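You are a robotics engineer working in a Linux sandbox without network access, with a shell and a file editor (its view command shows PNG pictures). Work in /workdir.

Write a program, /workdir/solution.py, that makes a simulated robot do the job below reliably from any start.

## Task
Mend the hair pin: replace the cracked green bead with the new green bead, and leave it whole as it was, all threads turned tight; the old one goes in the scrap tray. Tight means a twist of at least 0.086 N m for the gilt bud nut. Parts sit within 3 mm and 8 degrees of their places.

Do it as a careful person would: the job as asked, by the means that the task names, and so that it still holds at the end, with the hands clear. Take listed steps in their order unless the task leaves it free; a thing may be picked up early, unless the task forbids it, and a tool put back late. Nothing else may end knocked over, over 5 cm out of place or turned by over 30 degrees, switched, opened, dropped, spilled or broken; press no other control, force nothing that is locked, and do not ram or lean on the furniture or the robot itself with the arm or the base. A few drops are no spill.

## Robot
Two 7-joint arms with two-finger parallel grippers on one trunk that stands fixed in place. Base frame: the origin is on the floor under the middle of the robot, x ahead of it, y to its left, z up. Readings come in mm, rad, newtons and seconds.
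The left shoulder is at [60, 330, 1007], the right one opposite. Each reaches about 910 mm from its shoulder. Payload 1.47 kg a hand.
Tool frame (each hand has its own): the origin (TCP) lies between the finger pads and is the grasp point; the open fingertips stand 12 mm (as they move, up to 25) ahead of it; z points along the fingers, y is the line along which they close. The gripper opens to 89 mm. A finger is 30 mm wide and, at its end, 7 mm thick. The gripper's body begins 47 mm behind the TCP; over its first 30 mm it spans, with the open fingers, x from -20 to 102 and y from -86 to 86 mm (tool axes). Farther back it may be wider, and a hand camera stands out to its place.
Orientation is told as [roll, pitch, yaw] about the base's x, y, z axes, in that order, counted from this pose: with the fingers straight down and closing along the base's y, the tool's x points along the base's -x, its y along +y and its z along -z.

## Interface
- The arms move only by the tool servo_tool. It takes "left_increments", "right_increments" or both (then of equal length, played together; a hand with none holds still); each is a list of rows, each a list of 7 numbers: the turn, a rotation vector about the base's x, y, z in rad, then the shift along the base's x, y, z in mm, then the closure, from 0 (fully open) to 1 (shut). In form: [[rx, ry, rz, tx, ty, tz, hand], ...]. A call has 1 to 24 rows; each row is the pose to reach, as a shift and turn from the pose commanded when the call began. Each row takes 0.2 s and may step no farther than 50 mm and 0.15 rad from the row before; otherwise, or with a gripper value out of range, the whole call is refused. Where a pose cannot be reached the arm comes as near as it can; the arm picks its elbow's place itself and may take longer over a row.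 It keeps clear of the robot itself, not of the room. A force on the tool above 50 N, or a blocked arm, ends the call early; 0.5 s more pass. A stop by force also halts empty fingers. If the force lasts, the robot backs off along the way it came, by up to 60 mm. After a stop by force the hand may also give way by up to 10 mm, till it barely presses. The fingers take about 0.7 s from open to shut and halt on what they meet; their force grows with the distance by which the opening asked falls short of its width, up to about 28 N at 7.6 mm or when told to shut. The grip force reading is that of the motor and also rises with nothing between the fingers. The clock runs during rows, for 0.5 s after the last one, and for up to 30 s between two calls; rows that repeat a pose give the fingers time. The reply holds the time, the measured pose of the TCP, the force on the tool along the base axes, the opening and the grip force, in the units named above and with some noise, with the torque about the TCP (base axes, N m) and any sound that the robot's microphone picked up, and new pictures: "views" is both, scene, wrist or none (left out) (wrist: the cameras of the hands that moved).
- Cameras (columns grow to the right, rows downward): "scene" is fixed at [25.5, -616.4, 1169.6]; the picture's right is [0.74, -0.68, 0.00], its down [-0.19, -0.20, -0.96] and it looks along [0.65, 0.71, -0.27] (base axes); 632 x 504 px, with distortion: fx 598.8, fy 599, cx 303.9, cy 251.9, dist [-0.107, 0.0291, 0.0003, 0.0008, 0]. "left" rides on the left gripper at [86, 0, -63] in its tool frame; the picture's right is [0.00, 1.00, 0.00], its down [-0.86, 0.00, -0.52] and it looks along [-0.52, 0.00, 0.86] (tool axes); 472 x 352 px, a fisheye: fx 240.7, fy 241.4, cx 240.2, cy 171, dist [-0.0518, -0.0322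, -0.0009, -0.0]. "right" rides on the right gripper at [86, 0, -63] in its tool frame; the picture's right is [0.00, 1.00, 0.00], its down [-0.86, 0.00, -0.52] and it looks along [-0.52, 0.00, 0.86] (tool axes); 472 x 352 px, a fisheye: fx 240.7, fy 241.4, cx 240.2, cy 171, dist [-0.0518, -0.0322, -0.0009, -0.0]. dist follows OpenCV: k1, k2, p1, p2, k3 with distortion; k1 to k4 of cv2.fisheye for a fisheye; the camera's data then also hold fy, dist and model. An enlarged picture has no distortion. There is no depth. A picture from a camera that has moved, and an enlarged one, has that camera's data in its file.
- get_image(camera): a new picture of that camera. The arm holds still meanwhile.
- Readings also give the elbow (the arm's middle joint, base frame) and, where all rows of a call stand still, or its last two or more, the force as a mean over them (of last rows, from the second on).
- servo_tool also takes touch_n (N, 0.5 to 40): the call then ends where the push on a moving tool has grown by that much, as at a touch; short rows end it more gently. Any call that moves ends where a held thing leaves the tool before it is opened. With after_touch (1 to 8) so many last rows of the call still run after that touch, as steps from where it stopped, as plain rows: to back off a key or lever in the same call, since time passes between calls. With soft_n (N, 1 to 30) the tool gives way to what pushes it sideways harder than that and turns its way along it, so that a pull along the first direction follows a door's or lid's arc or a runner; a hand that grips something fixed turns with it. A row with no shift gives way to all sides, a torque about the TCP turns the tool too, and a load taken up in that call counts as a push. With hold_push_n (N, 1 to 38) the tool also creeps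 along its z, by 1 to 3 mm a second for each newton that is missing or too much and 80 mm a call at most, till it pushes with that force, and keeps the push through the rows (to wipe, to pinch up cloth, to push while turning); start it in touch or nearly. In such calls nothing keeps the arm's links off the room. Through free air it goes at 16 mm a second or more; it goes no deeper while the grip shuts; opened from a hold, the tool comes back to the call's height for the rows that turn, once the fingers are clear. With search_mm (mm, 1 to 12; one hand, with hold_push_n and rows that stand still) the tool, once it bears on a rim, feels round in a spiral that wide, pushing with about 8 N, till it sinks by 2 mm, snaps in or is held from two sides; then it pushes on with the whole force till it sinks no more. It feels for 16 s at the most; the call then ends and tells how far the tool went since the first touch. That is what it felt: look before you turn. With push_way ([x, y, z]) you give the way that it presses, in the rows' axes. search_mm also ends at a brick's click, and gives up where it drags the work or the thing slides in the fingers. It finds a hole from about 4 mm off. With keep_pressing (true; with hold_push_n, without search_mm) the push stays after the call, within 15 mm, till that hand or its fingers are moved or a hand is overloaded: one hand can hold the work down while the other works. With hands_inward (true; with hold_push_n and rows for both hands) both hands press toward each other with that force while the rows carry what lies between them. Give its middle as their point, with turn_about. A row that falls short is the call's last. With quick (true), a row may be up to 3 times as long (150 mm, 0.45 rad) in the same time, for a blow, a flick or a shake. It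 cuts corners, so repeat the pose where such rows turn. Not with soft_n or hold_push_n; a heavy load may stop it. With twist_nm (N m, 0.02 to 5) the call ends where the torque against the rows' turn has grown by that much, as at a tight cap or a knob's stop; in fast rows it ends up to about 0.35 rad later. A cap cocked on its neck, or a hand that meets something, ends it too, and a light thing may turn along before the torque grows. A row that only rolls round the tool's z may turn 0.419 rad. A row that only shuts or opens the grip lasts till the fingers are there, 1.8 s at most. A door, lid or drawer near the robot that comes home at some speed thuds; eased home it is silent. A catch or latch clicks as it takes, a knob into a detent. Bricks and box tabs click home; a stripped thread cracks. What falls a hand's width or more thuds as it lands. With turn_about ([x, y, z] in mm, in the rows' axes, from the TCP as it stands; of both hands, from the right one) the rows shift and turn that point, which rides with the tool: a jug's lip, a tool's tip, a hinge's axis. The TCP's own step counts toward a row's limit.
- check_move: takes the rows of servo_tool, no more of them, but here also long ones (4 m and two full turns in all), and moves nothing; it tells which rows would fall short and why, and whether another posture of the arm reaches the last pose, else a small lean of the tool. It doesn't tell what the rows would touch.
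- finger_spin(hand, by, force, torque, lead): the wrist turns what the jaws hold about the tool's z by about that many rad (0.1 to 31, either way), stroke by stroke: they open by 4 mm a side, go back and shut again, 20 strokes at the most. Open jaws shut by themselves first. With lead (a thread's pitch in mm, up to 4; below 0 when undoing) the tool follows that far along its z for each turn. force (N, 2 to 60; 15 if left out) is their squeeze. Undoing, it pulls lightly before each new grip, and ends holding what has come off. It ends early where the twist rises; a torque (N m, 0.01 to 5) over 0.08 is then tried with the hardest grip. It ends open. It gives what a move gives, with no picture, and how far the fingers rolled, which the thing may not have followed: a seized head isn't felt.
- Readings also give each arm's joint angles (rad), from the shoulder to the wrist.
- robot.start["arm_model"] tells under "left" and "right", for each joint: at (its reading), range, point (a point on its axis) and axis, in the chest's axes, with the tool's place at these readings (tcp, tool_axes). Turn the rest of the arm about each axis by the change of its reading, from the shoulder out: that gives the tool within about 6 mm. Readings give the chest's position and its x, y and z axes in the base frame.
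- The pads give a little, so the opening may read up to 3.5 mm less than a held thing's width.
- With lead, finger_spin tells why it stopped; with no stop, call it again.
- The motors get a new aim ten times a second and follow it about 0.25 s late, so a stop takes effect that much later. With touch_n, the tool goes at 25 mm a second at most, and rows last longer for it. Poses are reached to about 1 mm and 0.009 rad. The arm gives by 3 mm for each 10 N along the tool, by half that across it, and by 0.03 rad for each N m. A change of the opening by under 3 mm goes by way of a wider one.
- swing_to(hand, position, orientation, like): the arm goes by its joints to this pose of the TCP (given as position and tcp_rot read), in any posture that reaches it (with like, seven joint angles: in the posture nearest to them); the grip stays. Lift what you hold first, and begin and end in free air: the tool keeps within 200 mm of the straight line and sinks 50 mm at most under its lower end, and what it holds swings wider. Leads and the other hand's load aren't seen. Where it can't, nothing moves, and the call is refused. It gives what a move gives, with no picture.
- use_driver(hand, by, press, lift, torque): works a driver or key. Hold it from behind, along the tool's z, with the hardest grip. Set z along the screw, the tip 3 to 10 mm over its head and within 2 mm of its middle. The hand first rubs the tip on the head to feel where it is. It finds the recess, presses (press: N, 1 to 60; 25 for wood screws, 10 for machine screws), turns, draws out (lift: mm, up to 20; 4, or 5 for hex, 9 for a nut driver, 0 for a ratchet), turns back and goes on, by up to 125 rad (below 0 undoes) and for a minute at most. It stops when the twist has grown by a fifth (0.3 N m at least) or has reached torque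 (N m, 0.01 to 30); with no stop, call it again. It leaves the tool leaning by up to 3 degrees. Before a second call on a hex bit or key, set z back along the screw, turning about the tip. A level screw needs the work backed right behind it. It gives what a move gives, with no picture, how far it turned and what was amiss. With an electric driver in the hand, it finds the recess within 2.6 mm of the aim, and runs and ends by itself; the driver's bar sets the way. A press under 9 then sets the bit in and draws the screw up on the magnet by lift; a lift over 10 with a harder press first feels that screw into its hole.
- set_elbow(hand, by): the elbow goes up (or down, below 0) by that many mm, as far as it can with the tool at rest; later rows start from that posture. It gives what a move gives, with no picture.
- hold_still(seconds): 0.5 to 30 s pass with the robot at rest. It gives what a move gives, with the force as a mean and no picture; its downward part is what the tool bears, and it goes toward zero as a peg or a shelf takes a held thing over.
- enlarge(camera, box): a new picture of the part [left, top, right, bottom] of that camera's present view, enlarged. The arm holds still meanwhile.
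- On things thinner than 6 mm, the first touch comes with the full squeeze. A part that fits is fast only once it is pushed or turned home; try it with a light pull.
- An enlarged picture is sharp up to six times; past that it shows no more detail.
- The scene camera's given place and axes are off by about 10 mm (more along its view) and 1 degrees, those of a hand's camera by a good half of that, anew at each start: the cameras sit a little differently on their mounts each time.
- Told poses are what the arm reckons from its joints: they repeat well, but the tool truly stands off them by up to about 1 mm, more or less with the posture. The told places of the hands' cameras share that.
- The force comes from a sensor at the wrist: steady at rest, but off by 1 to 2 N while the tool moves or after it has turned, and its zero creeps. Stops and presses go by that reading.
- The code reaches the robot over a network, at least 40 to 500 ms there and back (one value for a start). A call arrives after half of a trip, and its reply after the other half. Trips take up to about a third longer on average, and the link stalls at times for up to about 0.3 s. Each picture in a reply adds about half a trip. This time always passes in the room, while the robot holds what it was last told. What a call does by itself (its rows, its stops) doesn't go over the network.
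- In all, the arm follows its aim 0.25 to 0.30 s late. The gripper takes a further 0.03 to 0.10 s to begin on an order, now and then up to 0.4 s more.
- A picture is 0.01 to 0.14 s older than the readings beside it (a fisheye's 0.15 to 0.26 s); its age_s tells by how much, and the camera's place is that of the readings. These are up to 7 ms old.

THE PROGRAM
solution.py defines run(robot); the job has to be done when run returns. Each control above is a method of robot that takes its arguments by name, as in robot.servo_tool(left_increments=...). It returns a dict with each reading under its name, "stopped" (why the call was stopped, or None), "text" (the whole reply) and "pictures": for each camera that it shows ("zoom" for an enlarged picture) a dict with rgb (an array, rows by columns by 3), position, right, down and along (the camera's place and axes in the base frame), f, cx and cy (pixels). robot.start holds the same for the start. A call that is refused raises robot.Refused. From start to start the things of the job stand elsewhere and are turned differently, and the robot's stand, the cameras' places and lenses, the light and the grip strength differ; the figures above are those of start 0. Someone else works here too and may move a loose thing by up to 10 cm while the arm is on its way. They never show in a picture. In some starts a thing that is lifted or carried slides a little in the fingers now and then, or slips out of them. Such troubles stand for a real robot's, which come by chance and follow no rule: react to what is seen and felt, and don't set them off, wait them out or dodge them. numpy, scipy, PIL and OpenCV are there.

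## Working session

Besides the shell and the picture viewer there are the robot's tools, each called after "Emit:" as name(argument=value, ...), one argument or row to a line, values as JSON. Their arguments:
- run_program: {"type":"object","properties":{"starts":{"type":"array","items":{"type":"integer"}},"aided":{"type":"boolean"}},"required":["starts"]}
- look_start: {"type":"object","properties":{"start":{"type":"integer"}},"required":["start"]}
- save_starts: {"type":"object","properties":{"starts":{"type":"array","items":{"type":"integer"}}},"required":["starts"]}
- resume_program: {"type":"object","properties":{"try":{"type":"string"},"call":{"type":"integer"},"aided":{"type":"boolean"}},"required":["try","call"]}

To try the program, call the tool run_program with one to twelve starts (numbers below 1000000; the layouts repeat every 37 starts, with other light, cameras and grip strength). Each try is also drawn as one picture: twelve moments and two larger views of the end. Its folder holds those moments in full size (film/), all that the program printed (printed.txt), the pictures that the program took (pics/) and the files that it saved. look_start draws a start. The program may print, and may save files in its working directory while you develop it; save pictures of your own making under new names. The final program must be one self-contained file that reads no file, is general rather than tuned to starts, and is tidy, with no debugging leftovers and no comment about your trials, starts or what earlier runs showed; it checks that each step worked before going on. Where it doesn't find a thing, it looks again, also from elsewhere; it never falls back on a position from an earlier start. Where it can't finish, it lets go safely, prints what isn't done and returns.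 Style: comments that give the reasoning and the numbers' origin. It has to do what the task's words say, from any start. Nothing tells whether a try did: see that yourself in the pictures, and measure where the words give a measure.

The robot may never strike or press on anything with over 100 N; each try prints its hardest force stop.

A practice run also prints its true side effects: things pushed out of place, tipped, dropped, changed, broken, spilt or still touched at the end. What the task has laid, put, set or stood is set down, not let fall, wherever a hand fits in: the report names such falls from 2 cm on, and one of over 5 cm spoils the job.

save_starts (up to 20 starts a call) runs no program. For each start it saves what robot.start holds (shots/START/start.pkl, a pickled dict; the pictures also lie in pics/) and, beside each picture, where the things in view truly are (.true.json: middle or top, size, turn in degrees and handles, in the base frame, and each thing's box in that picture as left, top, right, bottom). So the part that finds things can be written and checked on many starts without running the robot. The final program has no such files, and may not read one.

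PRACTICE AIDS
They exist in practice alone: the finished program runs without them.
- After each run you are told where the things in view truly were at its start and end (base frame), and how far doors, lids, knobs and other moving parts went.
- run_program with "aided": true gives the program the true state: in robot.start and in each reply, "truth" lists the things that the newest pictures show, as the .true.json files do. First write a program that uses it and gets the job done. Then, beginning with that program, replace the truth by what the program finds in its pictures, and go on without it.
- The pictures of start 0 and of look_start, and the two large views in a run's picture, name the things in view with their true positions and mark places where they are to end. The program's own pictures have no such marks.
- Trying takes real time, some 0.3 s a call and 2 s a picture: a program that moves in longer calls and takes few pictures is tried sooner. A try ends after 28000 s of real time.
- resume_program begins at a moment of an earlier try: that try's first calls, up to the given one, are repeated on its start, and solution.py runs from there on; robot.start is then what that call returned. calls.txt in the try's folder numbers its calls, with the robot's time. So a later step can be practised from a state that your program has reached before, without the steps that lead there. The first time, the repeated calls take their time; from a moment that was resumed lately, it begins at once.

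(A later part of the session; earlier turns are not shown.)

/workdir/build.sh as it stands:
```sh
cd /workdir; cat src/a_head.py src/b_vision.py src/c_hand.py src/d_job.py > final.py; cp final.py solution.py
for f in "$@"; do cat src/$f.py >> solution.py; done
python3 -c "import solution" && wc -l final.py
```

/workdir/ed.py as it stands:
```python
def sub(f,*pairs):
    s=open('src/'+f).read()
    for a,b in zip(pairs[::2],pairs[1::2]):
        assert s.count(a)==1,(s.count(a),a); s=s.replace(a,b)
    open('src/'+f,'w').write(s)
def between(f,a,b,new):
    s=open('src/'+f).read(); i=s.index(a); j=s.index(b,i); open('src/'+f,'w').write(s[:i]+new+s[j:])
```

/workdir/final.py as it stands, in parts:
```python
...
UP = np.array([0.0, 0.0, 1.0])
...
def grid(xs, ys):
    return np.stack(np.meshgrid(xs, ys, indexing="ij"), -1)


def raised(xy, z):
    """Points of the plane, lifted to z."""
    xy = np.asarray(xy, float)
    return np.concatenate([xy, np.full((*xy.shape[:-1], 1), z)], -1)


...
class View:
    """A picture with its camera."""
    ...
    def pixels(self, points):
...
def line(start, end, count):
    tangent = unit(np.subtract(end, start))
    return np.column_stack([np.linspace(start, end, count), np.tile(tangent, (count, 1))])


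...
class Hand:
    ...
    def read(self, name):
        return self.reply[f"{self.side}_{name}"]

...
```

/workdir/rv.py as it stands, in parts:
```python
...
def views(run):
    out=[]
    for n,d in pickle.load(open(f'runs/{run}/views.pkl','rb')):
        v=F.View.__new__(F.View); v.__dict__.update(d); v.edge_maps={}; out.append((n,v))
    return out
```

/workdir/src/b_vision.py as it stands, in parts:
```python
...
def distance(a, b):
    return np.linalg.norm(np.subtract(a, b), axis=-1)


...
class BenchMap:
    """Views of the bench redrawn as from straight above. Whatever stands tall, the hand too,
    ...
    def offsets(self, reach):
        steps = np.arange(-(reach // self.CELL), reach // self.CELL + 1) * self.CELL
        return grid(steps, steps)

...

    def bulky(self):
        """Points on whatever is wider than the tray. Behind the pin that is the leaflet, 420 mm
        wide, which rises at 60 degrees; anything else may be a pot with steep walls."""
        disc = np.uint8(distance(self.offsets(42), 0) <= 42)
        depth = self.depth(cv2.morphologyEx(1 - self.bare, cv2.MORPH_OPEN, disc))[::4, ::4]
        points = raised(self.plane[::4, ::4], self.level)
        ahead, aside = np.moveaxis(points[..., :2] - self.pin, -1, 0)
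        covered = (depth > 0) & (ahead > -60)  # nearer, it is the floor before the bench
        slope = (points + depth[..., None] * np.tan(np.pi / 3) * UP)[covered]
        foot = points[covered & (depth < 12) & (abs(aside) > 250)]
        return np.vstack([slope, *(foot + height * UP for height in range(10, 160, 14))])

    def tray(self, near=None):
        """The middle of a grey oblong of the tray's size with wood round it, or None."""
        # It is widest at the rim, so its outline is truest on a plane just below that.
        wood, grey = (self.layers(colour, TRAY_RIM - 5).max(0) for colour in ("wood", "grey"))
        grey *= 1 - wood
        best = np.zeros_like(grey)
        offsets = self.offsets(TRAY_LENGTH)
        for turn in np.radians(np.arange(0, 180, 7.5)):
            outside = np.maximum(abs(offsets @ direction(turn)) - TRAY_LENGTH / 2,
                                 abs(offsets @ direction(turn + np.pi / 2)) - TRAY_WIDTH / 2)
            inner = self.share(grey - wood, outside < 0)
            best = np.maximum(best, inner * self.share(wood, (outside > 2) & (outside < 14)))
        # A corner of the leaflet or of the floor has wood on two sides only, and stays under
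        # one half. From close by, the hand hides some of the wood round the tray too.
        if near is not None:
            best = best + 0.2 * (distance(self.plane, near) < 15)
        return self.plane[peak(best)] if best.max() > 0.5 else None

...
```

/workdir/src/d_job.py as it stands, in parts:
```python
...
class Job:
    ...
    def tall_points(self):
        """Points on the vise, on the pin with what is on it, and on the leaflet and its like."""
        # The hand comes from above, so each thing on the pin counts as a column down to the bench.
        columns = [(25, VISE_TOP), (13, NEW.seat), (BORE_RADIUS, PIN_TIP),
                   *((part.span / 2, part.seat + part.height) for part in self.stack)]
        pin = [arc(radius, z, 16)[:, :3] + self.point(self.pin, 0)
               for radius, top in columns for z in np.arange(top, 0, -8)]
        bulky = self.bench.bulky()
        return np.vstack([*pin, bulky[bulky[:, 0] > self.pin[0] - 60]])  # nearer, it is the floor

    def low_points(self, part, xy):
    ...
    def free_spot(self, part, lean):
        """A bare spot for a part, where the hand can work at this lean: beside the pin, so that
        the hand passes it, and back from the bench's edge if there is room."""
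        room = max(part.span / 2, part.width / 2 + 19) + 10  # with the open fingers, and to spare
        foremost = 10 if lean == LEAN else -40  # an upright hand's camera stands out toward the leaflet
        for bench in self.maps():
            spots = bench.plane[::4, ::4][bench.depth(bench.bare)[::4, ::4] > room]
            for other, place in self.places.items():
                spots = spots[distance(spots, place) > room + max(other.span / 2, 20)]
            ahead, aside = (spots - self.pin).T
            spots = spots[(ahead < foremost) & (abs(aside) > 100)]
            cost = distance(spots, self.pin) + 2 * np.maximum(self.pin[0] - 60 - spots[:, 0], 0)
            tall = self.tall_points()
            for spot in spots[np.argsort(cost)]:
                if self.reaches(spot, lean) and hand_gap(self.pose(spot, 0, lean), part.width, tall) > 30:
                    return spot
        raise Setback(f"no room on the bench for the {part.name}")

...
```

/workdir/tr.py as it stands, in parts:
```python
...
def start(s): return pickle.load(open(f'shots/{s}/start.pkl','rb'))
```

```bash
cd /workdir; cat src/z_dev.py src/z_res.py src/x5.py; cat ed.py; cat t7.py; cat sv.py; cat rv.py; ls runs | tail -30
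```

```text
# ---- development tracing
import time as _t, pickle as _pk, functools as _ft
_run = run
_T = []
def _fmt(x):
    if isinstance(x, Part): return x.name
    if isinstance(x, np.ndarray): return str(np.round(x, 2).tolist()) if x.size < 4 else '<a>'
    if isinstance(x, (float, np.floating)): return '%.2f' % x
    if isinstance(x, (tuple, list)): return '(' + ' '.join(map(_fmt, x)) + ')'
    return str(x) if isinstance(x, (str, int, bool, np.bool_, type(None))) else '.'
class _Rob:
    def __init__(s, r): s.r = r; s.start = r.start; s.Refused = r.Refused; s.n = 0; s.t0 = _t.time(); s.time = 0
    def __getattr__(s, k):
        def f(**a):
            s.n += 1
            if s.n > 900 or _t.time() - s.t0 > 3300: raise RuntimeError('budget')
            r = getattr(s.r, k)(**a); s.time = r.get('time_s', s.time)
            for l in r['text'].split('\n'):
                if 'heard' in l or 'left the' in l or 'reach' in l or 'short' in l: _T.append('%d !! %s' % (s.n, l[:200]))
            if 'truth' in r and _P[0]:
                _T.extend('%d truth %s %s tilt %s yaw %s' % (s.n, t['name'], t['centre'], t['tilt'], t['yaw']) for t in r['truth'] if t['name'] == _P[0].name)
            return r
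        return f
_R = [None]; _P = [None]
def _trace(owner, name, extra=None):
    f = owner[name] if isinstance(owner, dict) else getattr(owner, name)
    @_ft.wraps(f)
    def g(*a, **k):
        try: o = f(*a, **k)
        except Exception as e:
            _T.append('%d %.0fs %s%s RAISED %s' % (_R[0].n, _R[0].time, name, _fmt(a[1:]), e)); raise
        _T.append('%d %.0fs %s%s -> %s %s' % (_R[0].n, _R[0].time, name, _fmt(a[1:]), _fmt(o), _fmt(extra(a[0])) if extra else '')); return o
    if isinstance(owner, dict): owner[name] = g
    else: setattr(owner, name, g)
_h = lambda h: (np.array(h.read('position')), 'F', np.array(h.read('contact_force')), h.read('opening'), (h.reply['stopped'] or '')[:60])
_trace(Hand, 'lower', _h); _trace(Hand, 'set_fingers', _h); _trace(Hand, 'spin', _h); _trace(Hand, 'press_and_roll', _h); _trace(Hand, 'is_held_down', _h); _trace(Hand, 'roll_to', lambda h: h.read('joint angles')); _trace(Hand, 'swing', lambda h: h.read('joint angles'))
_trace(Hand, 'calibrate_on_fingers', lambda h: h.camera_place); _trace(Hand, 'tilt_camera', lambda h: np.degrees(Rotation.from_matrix(h.camera_turn).as_rotvec()))
_trace(View, 'fit_level'); _trace(BenchMap, 'tray'); _trace(globals(), 'find_lying'); _trace(globals(), 'find_stack')
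for _n in ('free_spot', 'approach', 'seen_on_pin', 'locate', 'seen_in_hand', 'take', 'stand_up'): _trace(Job, _n)
for _n in ('feel_bench', 'measure_pin', 'find_things'): _trace(Job, _n, lambda j: (j.pin, j.level, j.cast))
_trace(Job, 'bring', lambda j: j.hand.read('joint angles'))
_bring = Job.bring
def _br(s, part, put): _P[0] = part; return _bring(s, part, put)
Job.bring = _br
_V = []; _look = Job.look
def _lk(s, *a):
    v = _look(s, *a); _V.append((_R[0].n, {k: x for k, x in vars(v).items() if k != 'edge_maps'})); return v
Job.look = _lk
def run(robot):
    _R[0] = _Rob(robot)
    try: _run(_R[0])
    finally:
        open('trace.txt', 'w').write('\n'.join(_T) + '\n'); _pk.dump(_V, open('views.pkl', 'wb'))


# ---- resume support
def restore(robot, side, pin, level, cast, place, turn, tray, places={}, stack=(), undone_by=40.0, carried=None):
    st = robot.start
    r = robot.get_image(camera=side)
    st.update(r)
    st.setdefault('arm_model', {side: dict(axis=[[0, 0, 1 if side == 'right' else -1]], tool_axes=np.eye(3))})
    j = Job(robot); h = j.hand = Hand(robot, side)
    j.shoulder = np.array([60.0, 330.0 if side == 'left' else -330.0])
    j.pin, j.level, j.cast, j.tray = np.array(pin, float), level, np.array(cast, float), np.array(tray, float)
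    T = Rotation.from_rotvec(np.radians(turn)).as_matrix(); f = finger_outline(50)[:, :3].mean(0)
    h.camera_place = f + T @ (np.array(place) - f); h.camera_turn = T
    h.opening = 0 if carried else h.read('opening')
    j.stack = list(stack); j.places = {p: j.pin for p in (NUT, *BEADS_AND_RINGS, CRACKED, NEW)}
    j.places.update({p: np.array(x, float) for p, x in places.items()}); j.undone_by = undone_by; j.carried = carried
    return j
def truth(robot, name, cam='scene'):
    for t in robot.get_image(camera=cam)['truth']:
        if t['name'] == name: return t['centre'], t['tilt'], t['yaw']
S46 = ('left', [674.59, 20.74], 720.18, [-0.06, -0.04, -0.05], [88.36, -0.18, -66.27], [0.23, 0.51, 0.28], [690.59, -177.26])
def _run(robot):
    j = restore(robot, *S46, stack=(*BEADS_AND_RINGS, NEW), carried=NUT, places={CRACKED: [691, -177]}); h = j.hand
    j.survey(); j.overview = j.bench
    for part, xy, lean, hd in ((NUT, [600, 230], 66, 50), (BLUE, [720, 330], -25, 20), (SMALL_RING, [725, 200], 50, 25), (WHITE, [570, 100], -30, 60),
                               (LARGE_RING, [590, -180], 50, 0), (RED, [570, 330], -30, 40), (FLUTED, [550, 170], -38, 0), (NEW, [716, -40], 25, -70)):
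        if j.carried is None: j.regain_posture(); j.take(part)
        if part is BLUE: xy = [570, 400]
        j.travel(np.array(xy, float), 50, np.radians(lean), np.radians(hd)); h.lower(j.at_height(-5), slowly=30); j.let_go(part); h.move(j.at_height(60))
        _T.append('LAID %s' % (truth(robot, part.name, 'left'),))
    for part, put, _ in j.steps()[8:]:
        j.bring(part, put); _T.append('DONE %s' % (truth(robot, part.name, 'left'),))
    j.withdraw()
def sub(f,*pairs):
    s=open('src/'+f).read()
    for a,b in zip(pairs[::2],pairs[1::2]):
        assert s.count(a)==1,(s.count(a),a); s=s.replace(a,b)
    open('src/'+f,'w').write(s)
def between(f,a,b,new):
    s=open('src/'+f).read(); i=s.index(a); j=s.index(b,i); open('src/'+f,'w').write(s[:i]+new+s[j:])
import numpy as np, final as F, rv, cv2
rows=[]
for run,pin,ns in (('009_start46',20,range(0,12)),('012_start46',20,range(50,56)),('009_start45',120,range(167,173)),('009_start47',-80,range(0,12))):
    V=dict(rv.views(run)); b=F.BenchMap([V[n] for n in V if n in ns and V[n].fisheye],np.array([675.,pin]),720.)
    P=F.raised(b.plane,720.)
    v=max(b.views,key=lambda v:v.position[1])
    im=cv2.remap(v.rgb,v.pixels(P).astype(np.float32),None,1)
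    rows.append(np.hstack([im[::-1,::-1],np.dstack([b.bare*255,np.uint8(b.wood*255),np.uint8(b.wood*255)])[::-1,::-1]]))
cv2.imwrite('pics/map.png',np.vstack(rows)[...,::-1])
import rv, cv2, numpy as np, sys
V=dict(rv.views(sys.argv[1])); ims=[]
for n in map(int,sys.argv[3:]):
    im=cv2.resize(V[n].rgb,(320,320)).copy(); cv2.putText(im,str(n),(5,20),0,0.6,(255,255,0),2); ims.append(im)
while len(ims)%4: ims.append(ims[0]*0)
cv2.imwrite('pics/'+sys.argv[2],np.vstack([np.hstack(ims[i:i+4]) for i in range(0,len(ims),4)])[...,::-1])
import pickle, numpy as np
import final as F
def views(run):
    out=[]
    for n,d in pickle.load(open(f'runs/{run}/views.pkl','rb')):
        v=F.View.__new__(F.View); v.__dict__.update(d); v.edge_maps={}; out.append((n,v))
    return out
007_start27
007_start4
007_start7
007_start9
008_start37
008_start38
008_start39
008_start62
009_start37
009_start40
009_start41
009_start42
009_start43
009_start44
009_start45
009_start46
009_start47
009_start48
010_start46
011_start46
012_start46
013_start43
014_start43
015_start43
016_start43
017_start46
018_start46
019_start46
020_start46
021_start46
```

View /workdir/start0/pics/000_scene.png

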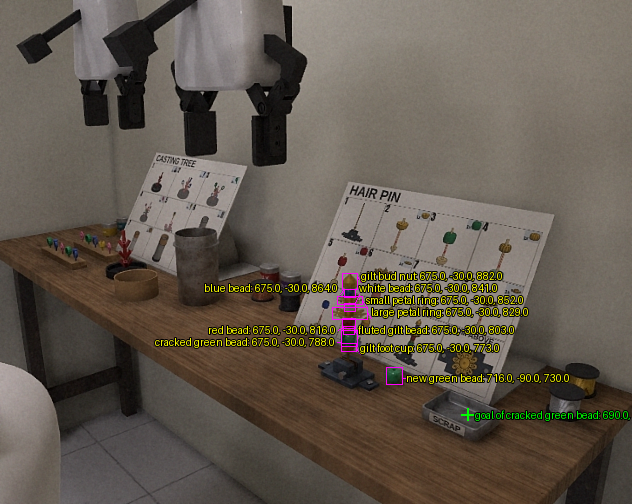

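```bash
cd /workdir; python3 - <<'E'
import json,glob,collections,numpy as np
D=collections.defaultdict(list)
for s in range(37):
    T={}
    for f in glob.glob(f'shots/{s}/**/*.true.json',recursive=True):
        d=json.load(open(f))
        L=d if isinstance(d,list) else d.get('things',d)
        for t in L: T[t['name']]=t
    py=T['gilt bud nut']['centre'][1]
    for n,t in T.items():
        c=t.get('centre') or t.get('top')
        D[n].append([c[0],c[1]-py,c[2]])
for n,v in D.items():
    v=np.array(v); print(n,len(v),v.min(0).round(),v.max(0).round())
E
```

```text
gilt foot cup 37 [675.   0. 773.] [675.   0. 773.]
new green bead 37 [ 554. -106.  730.] [716. 330. 730.]
fluted gilt bead 37 [675.   0. 803.] [675.   0. 803.]
red bead 37 [675.   0. 816.] [675.   0. 816.]
large petal ring 37 [675.   0. 829.] [675.   0. 829.]
white bead 37 [675.   0. 841.] [675.   0. 841.]
small petal ring 37 [675.   0. 852.] [675.   0. 852.]
blue bead 37 [675.   0. 864.] [675.   0. 864.]
gilt bud nut 37 [675.   0. 882.] [675.   0. 882.]
cracked green bead 37 [675.   0. 788.] [675.   0. 788.]
pin scrap 37 [ 568. -200.  724.] [690. 106. 724.]
scrap tray 1 [641. 106. 730.] [641. 106. 730.]
vice screw bar 1 [ 350. -645.  866.] [ 350. -645.  866.]
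```

```bash
cd /workdir; cat > t8.py <<'E'
import numpy as np, final as F, pickle, cv2, json, glob
rows=[]
for s in range(0,37):
    st=pickle.load(open(f'shots/{s}/start.pkl','rb'))
    v=F.View(st['pictures']['scene'])
    py=[t for f in glob.glob(f'shots/{s}/**/*.true.json',recursive=True) for t in (lambda d: d if isinstance(d,list) else d['things'])(json.load(open(f))) if t['name']=='gilt bud nut'][0]['centre'][1]
    P=F.raised(np.array([675.,py])+F.grid(np.arange(-230,160,3.),np.arange(-450,750,3.)),720.)
    im=cv2.remap(v.rgb,v.pixels(P).astype(np.float32),None,1)[::-1,::-1].copy()
    cv2.line(im,(133,0),(133,130),(255,255,0),1); cv2.putText(im,str(s),(2,125),0,0.4,(255,255,0),1)
    rows.append(im)
rows+= [rows[0]*0]*3
cv2.imwrite('pics/map2.png',np.vstack([np.hstack(rows[i:i+4]) for i in range(0,40,4)])[...,::-1])
E
python3 t8.py
```

```text
(no output)
```

View /workdir/pics/map2.png

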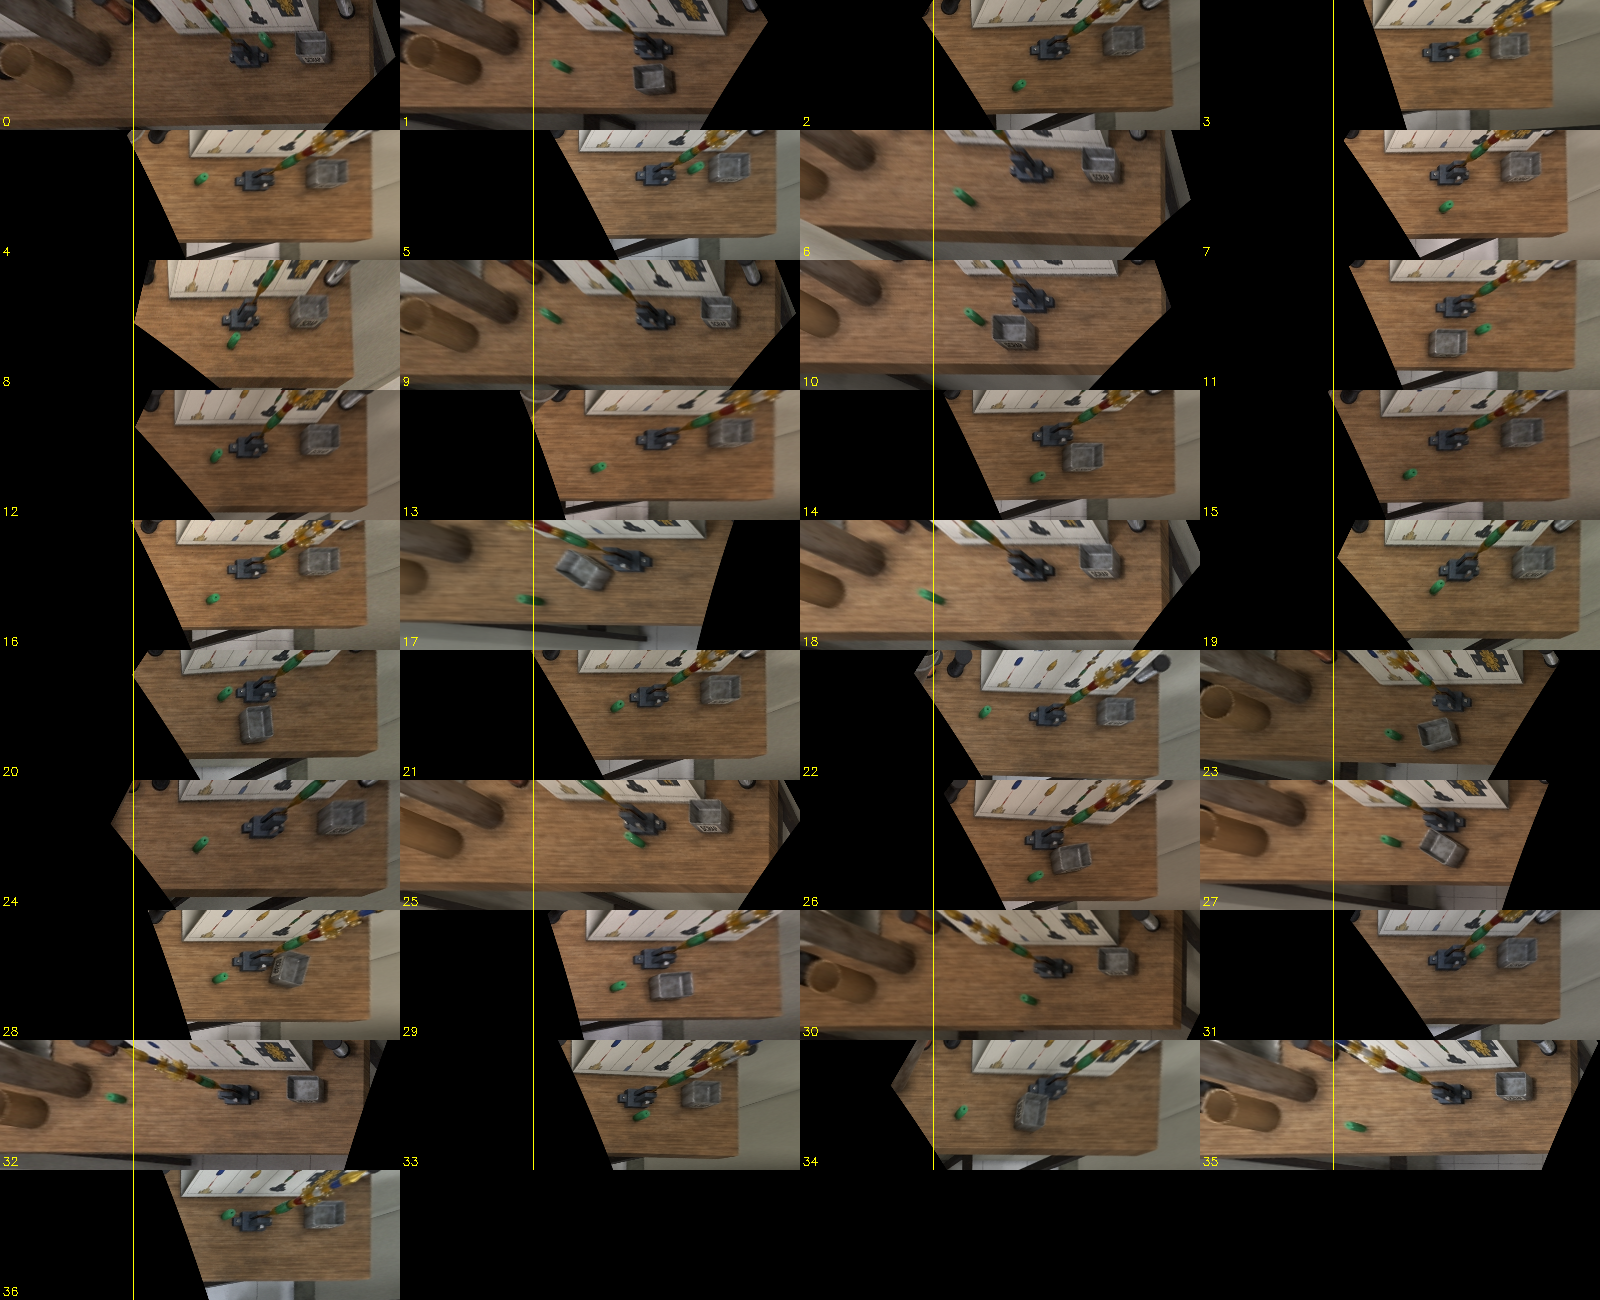

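```bash
cd /workdir; python3 - <<'E'
from ed import *
between('b_vision.py','    def bulky(self):','    def tray(self',
'''    def leaflet(self):
        """Points on the leaflet: it is what is wider than the tray behind the pin, and it rises
        from its foot at 60 degrees."""
        disc = np.uint8(distance(self.offsets(42), 0) <= 42)
        covered = cv2.medianBlur(1 - self.bare, 9)  # lines in its drawings have the wood's colour
        depth = self.depth(cv2.morphologyEx(covered, cv2.MORPH_OPEN, disc))
        points = raised(self.plane, self.level) + depth[..., None] * np.tan(np.pi / 3) * UP
        return points[::4, ::4][((depth > 0) & (self.plane[..., 0] > self.pin[0]))[::4, ::4]]

''')
sub('d_job.py','''        bulky = self.bench.bulky()
        return np.vstack([*pin, bulky[bulky[:, 0] > self.pin[0] - 60]])  # nearer, it is the floor
''','''        return np.vstack([*pin, self.bench.leaflet()])
''','and on the leaflet and its like."""','and on the leaflet."""',
'''            spots = spots[(ahead < foremost) & (abs(aside) > 100)]
''','''            # Farther aside stands another job's gear, and some of it would pass for wood.
            spots = spots[(ahead < foremost) & (abs(aside) > 100) & (abs(aside) < 330)]
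''')
E
sh build.sh z_dev
cat > t9.py <<'E'
import numpy as np, final as F, rv, cv2, glob
rows=[]
for run in sorted(glob.glob('runs/009*'))+sorted(glob.glob('runs/008*'))[1:3]:
    V=[v for n,v in rv.views(run[5:]) if v.fisheye][:3]
    import re
    m=re.search(r'find_things.*\[([-\d.]+), ([-\d.]+)\] ([\d.]+) \[(.*)\]',open(run+'/trace.txt').read())
    pin=np.array([float(m[1]),float(m[2])]); lev=float(m[3]); cast=np.array(eval(m[4]))
    for v in V: v.cast=cast
    b=F.BenchMap(V,pin,lev); P=F.raised(b.plane,lev)
    v=V[1]; im=cv2.remap(v.rgb,v.pixels(P).astype(np.float32),None,1)
    for p in b.leaflet():
        i,j=((p[:2]-b.plane[0,0])/2).astype(int); im[i,j]=(255,0,255)
    rows.append(im[::-1,::-1])
cv2.imwrite('pics/map.png',np.vstack([np.hstack(rows[i:i+2]) for i in range(0,12,2)])[...,::-1])
E
python3 t9.py
```

```text
1166 final.py
```

View /workdir/pics/map.png

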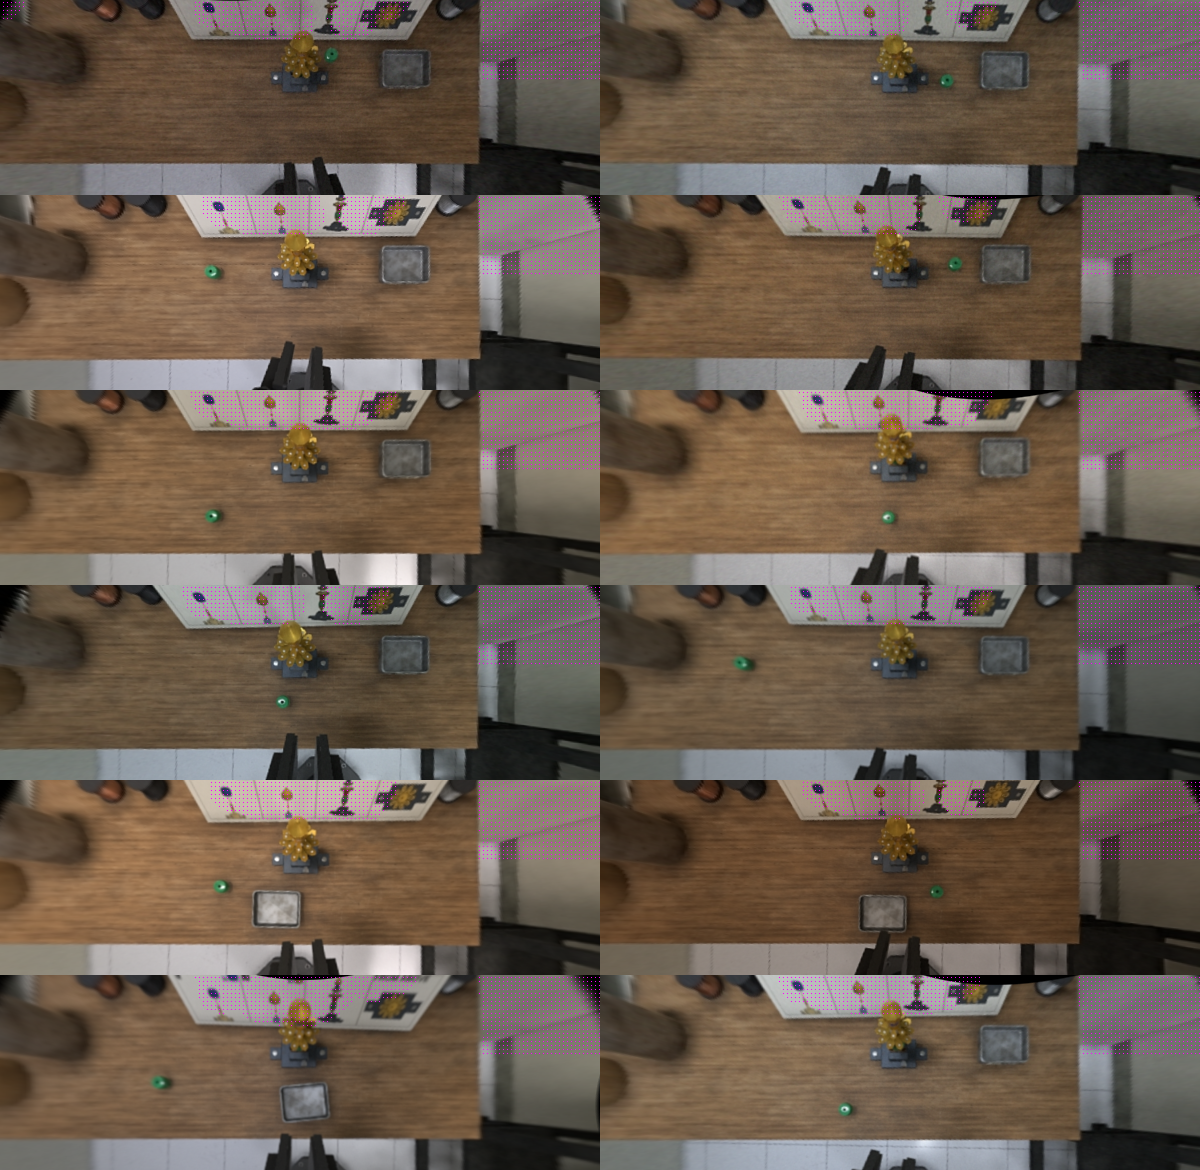

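Emit:
run_program(
  starts=[74,49,51,57],
)

```text
start 74: the program ran to its end; ended at 1029 s after 309 calls; force stops 0; side effects: none; picture: runs/022_start74/film.png
truly, at the start (base frame, mm): gilt foot cup middle [675.0, -30.0, 773.0], turned -90.0 degrees; new green bead middle [716.0, -90.0, 730.0], turned -180.0 degrees; fluted gilt bead middle [675.0, -30.0, 803.0], turned -90.0 degrees; red bead middle [675.0, -30.0, 816.0], turned -90.0 degrees; large petal ring middle [675.0, -30.0, 829.0], turned -90.0 degrees; white bead middle [675.0, -30.0, 841.0], turned -90.0 degrees; small petal ring middle [675.0, -30.0, 852.0], turned -90.0 degrees; blue bead middle [675.0, -30.0, 864.0], turned -90.0 degrees; gilt bud nut middle [675.0, -30.0, 882.0], turned -90.0 degrees; cracked green bead middle [675.0, -30.0, 788.0], turned -90.0 degrees; pin scrap top [690.0, -230.0, 724.0], turned -90.0 degrees
truly, at the end (base frame, mm): gilt foot cup middle [675.0, -31.0, 773.0], turned -90.0 degrees; new green bead middle [675.0, -30.0, 788.0], turned -159.0 degrees; fluted gilt bead middle [675.0, -30.0, 803.0], turned -128.0 degrees; red bead middle [675.0, -30.0, 816.0], turned -90.0 degrees; large petal ring middle [675.0, -30.0, 829.0], turned -90.0 degrees; white bead middle [675.0, -30.0, 841.0], turned -90.0 degrees; small petal ring middle [675.0, -30.0, 852.0], turned -90.0 degrees; blue bead middle [675.0, -30.0, 864.0], turned -90.0 degrees; gilt bud nut middle [675.0, -30.0, 882.0], turned -155.0 degrees; cracked green bead middle [691.0, -230.0, 734.0], turned -107.0 degrees; pin scrap top [690.0, -230.0, 724.0], turned -90.0 degrees; scrap tray middle [690.0, -230.0, 730.0], turned -90.0 degrees; hair pin leaflet middle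 [846.0, -30.0, 853.0], turned -90.0 degrees; steel wire spool middle [815.0, -325.0, 738.0], turned -90.0 degrees; brass wire spool middle [895.0, -315.0, 738.0], turned -90.0 degrees
Trying again, as the new green bead is not in the fingers.
The hair pin is mended, and the cracked bead is in the scrap tray.

start 49: the program ran to its end; ended at 879 s after 255 calls; force stops 0; side effects: none; picture: runs/022_start49/film.png
truly, at the start (base frame, mm): gilt foot cup middle [675.0, 20.0, 773.0], turned -90.0 degrees; new green bead middle [645.0, 121.0, 730.0], turned 13.0 degrees; fluted gilt bead middle [675.0, 20.0, 803.0], turned -90.0 degrees; red bead middle [675.0, 20.0, 816.0], turned -90.0 degrees; large petal ring middle [675.0, 20.0, 829.0], turned -90.0 degrees; white bead middle [675.0, 20.0, 841.0], turned -90.0 degrees; small petal ring middle [675.0, 20.0, 852.0], turned -90.0 degrees; blue bead middle [675.0, 20.0, 864.0], turned -90.0 degrees; gilt bud nut middle [675.0, 20.0, 882.0], turned -90.0 degrees; cracked green bead middle [675.0, 20.0, 788.0], turned -90.0 degrees; pin scrap top [690.0, -180.0, 724.0], turned -90.0 degrees
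truly, at the end (base frame, mm): gilt foot cup middle [675.0, 20.0, 773.0], turned -90.0 degrees; new green bead middle [675.0, 20.0, 788.0], turned 6.0 degrees; fluted gilt bead middle [675.0, 20.0, 803.0], turned -90.0 degrees; red bead middle [675.0, 20.0, 816.0], turned -90.0 degrees; large petal ring middle [675.0, 20.0, 829.0], turned -91.0 degrees; small petal ring middle [675.0, 20.0, 852.0], turned -90.0 degrees; blue bead middle [675.0, 20.0, 864.0], turned -89.0 degrees; gilt bud nut middle [675.0, 20.0, 882.0], turned -154.0 degrees; cracked green bead middle [691.0, -178.0, 734.0], turned -102.0 degrees; pin scrap top [690.0, -180.0, 724.0], turned -90.0 degrees; hair pin leaflet middle [844.0, 29.0, 853.0], turned -90.0 degrees; iron wire spool middle [815.0, 310.0, 738.0], turned -90.0 degrees; steel casting flask middle [705.0, 485.0, 795.0], turned -90.0 degrees; copper wire spool middle [810.0, 395.0, 738.0], turned -90.0 degrees; vice screw bar middle [350.0, -625.0, 866.0], turned to 0.0 degrees (shut 0.0, open 200.0); pumice tin middle [895.0, 310.0, 740.0], turned -90.0 degrees
truly, parts that move: vice screw bar turns from 0 (shut) to 200 (open) degrees: 0 at the start, 0 to 0 on the way, 0 at the end
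The hair pin is mended, and the cracked bead is in the scrap tray.

start 51: the program ran to its end; ended at 845 s after 275 calls; force stops 0; side effects: none; picture: runs/022_start51/film.png
truly, at the start (base frame, mm): gilt foot cup middle [675.0, 20.0, 773.0], turned -90.0 degrees; new green bead middle [554.0, 74.0, 730.0], turned 117.0 degrees; fluted gilt bead middle [675.0, 20.0, 803.0], turned -90.0 degrees; red bead middle [675.0, 20.0, 816.0], turned -90.0 degrees; large petal ring middle [675.0, 20.0, 829.0], turned -90.0 degrees; white bead middle [675.0, 20.0, 841.0], turned -90.0 degrees; small petal ring middle [675.0, 20.0, 852.0], turned -90.0 degrees; blue bead middle [675.0, 20.0, 864.0], turned -90.0 degrees; gilt bud nut middle [675.0, 20.0, 882.0], turned -90.0 degrees; cracked green bead middle [675.0, 20.0, 788.0], turned -90.0 degrees; pin scrap top [607.0, -53.0, 724.0], turned -91.0 degrees
truly, at the end (base frame, mm): gilt foot cup middle [675.0, 20.0, 773.0], turned -90.0 degrees; new green bead middle [675.0, 19.0, 788.0], turned 118.0 degrees; fluted gilt bead middle [675.0, 20.0, 803.0], turned -89.0 degrees; red bead middle [675.0, 20.0, 816.0], turned -89.0 degrees; large petal ring middle [675.0, 19.0, 829.0], turned -89.0 degrees; white bead middle [675.0, 20.0, 841.0], turned -89.0 degrees; small petal ring middle [675.0, 19.0, 852.0], turned -90.0 degrees; blue bead middle [675.0, 20.0, 864.0], turned -88.0 degrees; gilt bud nut middle [675.0, 20.0, 882.0], turned -150.0 degrees; cracked green bead middle [607.0, -55.0, 734.0], turned -99.0 degrees; pin scrap top [607.0, -53.0, 724.0], turned -91.0 degrees; scrap tray middle [607.0, -53.0, 730.0], turned -91.0 degrees; hair pin leaflet middle [842.0, 38.0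, 853.0], turned -90.0 degrees; iron wire spool middle [815.0, 310.0, 738.0], turned -90.0 degrees; steel casting flask middle [705.0, 485.0, 795.0], turned -90.0 degrees; copper wire spool middle [810.0, 395.0, 738.0], turned -90.0 degrees
truly, parts that move: vice screw bar turns from 0 (shut) to 200 (open) degrees: 0 at the start, 0 to 0 on the way, 0 at the end
The hair pin is mended, and the cracked bead is in the scrap tray.

start 57: the program ran to its end; ended at 978 s after 300 calls; force stops 0; side effects: none; picture: runs/022_start57/film.png
truly, at the start (base frame, mm): gilt foot cup middle [675.0, -80.0, 773.0], turned -90.0 degrees; new green bead middle [664.0, 19.0, 730.0], turned -43.0 degrees; fluted gilt bead middle [675.0, -80.0, 803.0], turned -90.0 degrees; red bead middle [675.0, -80.0, 816.0], turned -90.0 degrees; large petal ring middle [675.0, -80.0, 829.0], turned -90.0 degrees; white bead middle [675.0, -80.0, 841.0], turned -90.0 degrees; small petal ring middle [675.0, -80.0, 852.0], turned -90.0 degrees; blue bead middle [675.0, -80.0, 864.0], turned -90.0 degrees; gilt bud nut middle [675.0, -80.0, 882.0], turned -90.0 degrees; cracked green bead middle [675.0, -80.0, 788.0], turned -90.0 degrees; pin scrap top [574.0, -67.0, 724.0], turned 5.0 degrees
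truly, at the end (base frame, mm): gilt foot cup middle [675.0, -81.0, 773.0], turned -90.0 degrees; new green bead middle [675.0, -80.0, 788.0], turned -51.0 degrees; fluted gilt bead middle [675.0, -80.0, 803.0], turned -87.0 degrees; red bead middle [675.0, -80.0, 816.0], turned -91.0 degrees; large petal ring middle [675.0, -81.0, 829.0], turned -90.0 degrees; white bead middle [675.0, -80.0, 841.0], turned -90.0 degrees; small petal ring middle [675.0, -80.0, 852.0], turned -90.0 degrees; blue bead middle [675.0, -81.0, 864.0], turned -90.0 degrees; gilt bud nut middle [675.0, -80.0, 882.0], turned 16.0 degrees; cracked green bead middle [575.0, -66.0, 734.0], turned -86.0 degrees; pin scrap top [574.0, -67.0, 724.0], turned 5.0 degrees; scrap tray middle [574.0, -67.0, 730.0], turned 5.0 degrees; hair pin leaflet middle [838.0, -71.0, 853.0], turned -87.0 degrees; steel wire spool middle [815.0, -375.0, 738.0], turned -90.0 degrees; brass wire spool middle [895.0, -365.0, 738.0], turned -90.0 degrees
Trying again, as stopped in row 8 (right hand): the held thing left the tool; the commanded pose is now the measured one.
The hair pin is mended, and the cracked bead is in the scrap tray.
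```

```bash
cd /workdir; grep -v "fit_level\|set_fingers\|approach" runs/022_start74/trace.txt | cut -c1-170 | awk '$1>=125'
```

```text
126 461s take(new green bead) RAISED the new green bead is not in the fingers
128 465s find_lying(new green bead [716.14, -90.45, 719.65]) -> None 
137 487s lower(([700.99, -147.17, 787.53] <a>)) -> -0.13 ([701.2, -146.9, 787.4] F [0.3, -0.1, 0.0] 40.00 )
138 487s locate(new green bead) -> ([709.13, -146.35] None) 
140 493s lower(([699.3, -145.28, 749.53] <a>)) -> -0.23 ([699.7, -145.2, 749.3] F [-0.1, -0.1, 0.0] 35.90 )
141 495s take(new green bead) -> None 
143 498s seen_in_hand(new green bead) -> [-0.22, -0.05] 
145 504s lower(([665.25, -30.88, 898.55] <a>)) -> 0.05 ([665.4, -31.2, 898.6] F [-0.1, 0.0, -0.1] 25.10 )
147 512s lower(([665.28, -30.95, 806.06] <a>)) -> 1.24 ([665.3, -30.9, 807.3] F [-0.4, -0.2, 2.4] 25.10 )
151 517s seen_on_pin(new green bead) -> True 
151 517s bring(new green bead .) -> None (-0.05 0.50 0.61 1.85 -1.67 0.51 1.74)
154 530s lower(([668.19, 230.0, 787.53] <a>)) -> 0.37 ([668.0, 229.8, 787.9] F [0.0, 0.1, -0.1] 32.10 )
155 530s locate(fluted gilt bead) -> ([677.04, 233.26] None) 
157 536s lower(([667.77, 229.82, 748.73] <a>)) -> -0.33 ([667.6, 229.8, 748.4] F [0.1, 0.2, 0.1] 28.10 )
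158 537s take(fluted gilt bead) -> None 
160 541s seen_in_hand(fluted gilt bead) -> [-0.42, 0.07] 
162 547s lower(([665.28, -30.99, 897.72] <a>)) -> 0.08 ([664.8, -31.7, 897.8] F [-0.5, 0.1, 0.0] 18.10 )
163 552s lower(([665.19, -31.13, 825.22] <a>)) -> 1.38 ([665.2, -30.9, 826.6] F [-0.3, -0.4, 2.0] 18.10 )
167 558s seen_on_pin(fluted gilt bead) -> True 
170 567s lower(([664.95, -30.96, 826.73] <a>)) -> 0.27 ([665.1, -30.6, 827.0] F [0.0, -0.1, 0.0] 28.10 )
176 576s seen_on_pin(fluted gilt bead) -> True 
179 586s lower(([664.95, -30.96, 826.73] <a>)) -> 0.57 ([664.9, -31.0, 827.3] F [-0.1, 0.0, 0.0] 28.10 )
185 594s seen_on_pin(fluted gilt bead) -> True 
188 603s lower(([664.95, -30.96, 826.73] <a>)) -> 0.17 ([665.1, -30.9, 826.9] F [-0.1, 0.0, -0.1] 27.50 )
194 612s seen_on_pin(fluted gilt bead) -> True 
194 612s bring(fluted gilt bead .) -> None (-0.09 0.52 0.67 1.85 -1.69 0.54 1.74)
197 624s lower(([603.97, 182.4, 787.53] <a>)) -> -0.23 ([604.1, 182.3, 787.3] F [0.0, -0.3, 0.2] 34.80 )
198 624s locate(red bead) -> ([612.88, 185.12] None) 
200 630s lower(([603.64, 181.58, 749.03] <a>)) -> -0.23 ([603.1, 182.0, 748.8] F [0.0, 0.0, 0.2] 30.80 )
201 632s take(red bead) -> None 
203 635s seen_in_hand(red bead) -> [0.67, -0.31] 
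205 641s lower(([664.48, -30.75, 898.02] <a>)) -> -0.22 ([664.1, -30.9, 897.8] F [0.2, -0.5, -0.1] 20.80 )
206 646s lower(([664.41, -30.78, 835.52] <a>)) -> 1.38 ([664.4, -30.7, 836.9] F [-0.5, -0.2, 2.4] 20.80 )
210 652s seen_on_pin(red bead) -> True 
210 652s bring(red bead .) -> None (-0.10 0.52 0.68 1.85 -1.68 0.55 1.73)
213 664s lower(([667.69, 159.27, 787.53] <a>)) -> -0.03 ([667.9, 159.1, 787.5] F [0.0, -0.1, 0.5] 27.50 )
214 664s locate(large petal ring) -> ([676.94, 161.84] None) 
216 670s lower(([667.45, 159.02, 752.53] <a>)) -> -0.13 ([667.1, 158.9, 752.4] F [-0.2, -0.3, 0.3] 23.50 )
217 672s take(large petal ring) -> None 
219 675s seen_in_hand(large petal ring) -> [0.37, -0.26] 
221 680s lower(([664.6, -30.79, 901.54] <a>)) -> -0.44 ([664.5, -30.8, 901.1] F [-0.1, -0.3, -0.2] 14.00 )
222 685s lower(([664.58, -30.79, 855.04] <a>)) -> 1.06 ([664.4, -30.7, 856.1] F [-0.5, -0.3, 2.2] 14.00 )
226 690s seen_on_pin(large petal ring) -> True 
226 690s bring(large petal ring .) -> None (-0.10 0.52 0.68 1.85 -1.69 0.55 1.74)
229 702s lower(([619.51, 119.01, 787.53] <a>)) -> -0.13 ([619.6, 119.2, 787.4] F [-0.1, 0.0, 0.0] 30.80 )
230 702s locate(white bead) -> ([629.14, 121.84] None) 
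232 708s lower(([619.66, 119.04, 748.73] <a>)) -> 0.17 ([620.0, 119.6, 748.9] F [0.2, 0.0, 0.2] 26.70 )
233 710s take(white bead) -> None 
235 713s seen_in_hand(white bead) -> [-0.72, -0.65] 
237 719s lower(([665.67, -30.51, 897.74] <a>)) -> 0.26 ([665.7, -30.7, 898.0] F [0.1, -0.1, -0.2] 16.70 )
238 723s lower(([665.68, -30.55, 862.24] <a>)) -> 1.66 ([665.6, -30.6, 863.9] F [-0.7, -0.4, 2.8] 16.70 )
242 728s seen_on_pin(white bead) -> True 
242 728s bring(white bead .) -> None (-0.09 0.51 0.67 1.86 -1.68 0.53 1.74)
245 740s lower(([666.97, 87.58, 787.53] <a>)) -> -0.63 ([667.3, 87.3, 786.9] F [0.2, -0.1, 0.0] 26.70 )
246 740s locate(small petal ring) -> ([676.46, 89.63] None) 
248 746s lower(([666.8, 87.53, 752.53] <a>)) -> -0.13 ([666.7, 87.4, 752.4] F [-0.1, 0.0, 0.0] 24.00 )
249 747s take(small petal ring) -> None 
251 750s seen_in_hand(small petal ring) -> [-0.24, -0.18] 
253 755s lower(([665.05, -30.93, 901.53] <a>)) -> 7.47 ([665.3, -30.6, 909.0] F [-0.2, -0.1, -0.3] 14.00 stopped in row 10 (right hand): the force on the tool change)
255 757s seen_in_hand(small petal ring) -> [0.29, 0.17] 
257 761s lower(([665.09, -30.77, 901.52] <a>)) -> 7.38 ([665.3, -30.7, 908.9] F [-0.3, -0.1, 0.3] 14.00 stopped in row 9 (right hand): the force on the tool changed)
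259 763s seen_in_hand(small petal ring) -> [0.24, 0.12] 
261 769s lower(([664.98, -30.92, 901.52] <a>)) -> 0.58 ([664.7, -31.3, 902.1] F [-0.1, 0.1, 0.3] 14.00 )
262 772s lower(([664.92, -31.0, 878.02] <a>)) -> 1.18 ([664.4, -30.6, 879.2] F [-0.4, -0.4, 1.7] 14.00 )
266 777s seen_on_pin(small petal ring) -> True 
266 777s bring(small petal ring .) -> None (-0.08 0.51 0.66 1.86 -1.68 0.53 1.74)
269 789s lower(([659.36, -140.77, 787.53] <a>)) -> 0.07 ([659.6, -140.8, 787.6] F [0.1, 0.1, 0.0] 30.00 )
270 789s locate(blue bead) -> ([669.49, -141.93] None) 
272 795s lower(([659.63, -141.1, 748.73] <a>)) -> -0.43 ([659.1, -141.0, 748.3] F [-0.1, -0.2, 0.1] 25.90 )
273 797s take(blue bead) -> None 
275 800s seen_in_hand(blue bead) -> [0.57, -0.14] 
277 806s lower(([664.51, -30.9, 897.72] <a>)) -> 0.28 ([664.4, -30.5, 898.0] F [-0.3, -0.2, 0.7] 15.90 )
278 807s lower(([664.49, -30.82, 885.22] <a>)) -> 12.88 ([664.1, -30.4, 898.1] F [0.1, 0.0, -0.2] 15.90 stopped in row 3 (right hand): the force on the tool changed)
279 810s lower(([664.1, -30.4, 885.2] <a>)) -> 0.30 ([664.4, -31.0, 885.5] F [-0.1, 0.0, 1.3] 15.90 )
283 815s seen_on_pin(blue bead) -> True 
283 815s bring(blue bead .) -> None (-0.07 0.51 0.64 1.85 -1.67 0.53 1.72)
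286 827s lower(([603.16, -235.69, 787.53] <a>)) -> 0.07 ([603.4, -236.0, 787.6] F [0.0, -0.1, -0.2] 35.90 )
287 827s locate(gilt bud nut) -> ([612.52, -237.6] None) 
290 843s lower(([612.52, -237.6, 746.15] <a>)) -> -0.15 ([612.6, -237.7, 746.0] F [0.0, -0.3, 0.0] 32.10 )
291 844s take(gilt bud nut) -> None 
293 848s seen_in_hand(gilt bud nut) -> [-0.62, -0.38] 
295 853s lower(([675.66, -29.95, 896.15] <a>)) -> 7.65 ([675.6, -29.7, 903.8] F [0.0, -0.3, 0.3] 21.60 stopped in row 12 (right hand): the force on the tool change)
296 859s press_and_roll(-1.20) -> None ([675.5, -29.0, 898.1] F [-1.9, 0.6, 3.5] 21.90 )
297 864s press_and_roll(3.00) -> None ([675.0, -32.1, 897.8] F [-5.8, -4.9, 3.8] 21.90 )
298 867s is_held_down() -> True ([675.1, -32.0, 897.8] F [-2.6, -3.2, 0.4] 21.90 stopped in row 9 (right hand): the force on the tool changed)
300 1011s spin(1) -> (35.73 the twist at the wrist rose to the torque asked for) ([675.0, -30.7, 894.3] F [0.2, -0.2, -0.3] 32.40 the twist at the wrist rose to the torqu
303 1018s roll_to(0.58) -> None (0.42 0.85 0.06 0.94 -0.03 1.35 0.53)
306 1024s swing(([547.6, -29.8, 989.1] <a>)) -> None (-0.72 0.49 1.50 1.97 -0.94 0.92 1.03)
308 1026s seen_on_pin(gilt bud nut) -> True 
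308 1026s bring(gilt bud nut .) -> None (-0.33 0.61 0.99 1.86 -1.73 0.68 1.65)
```

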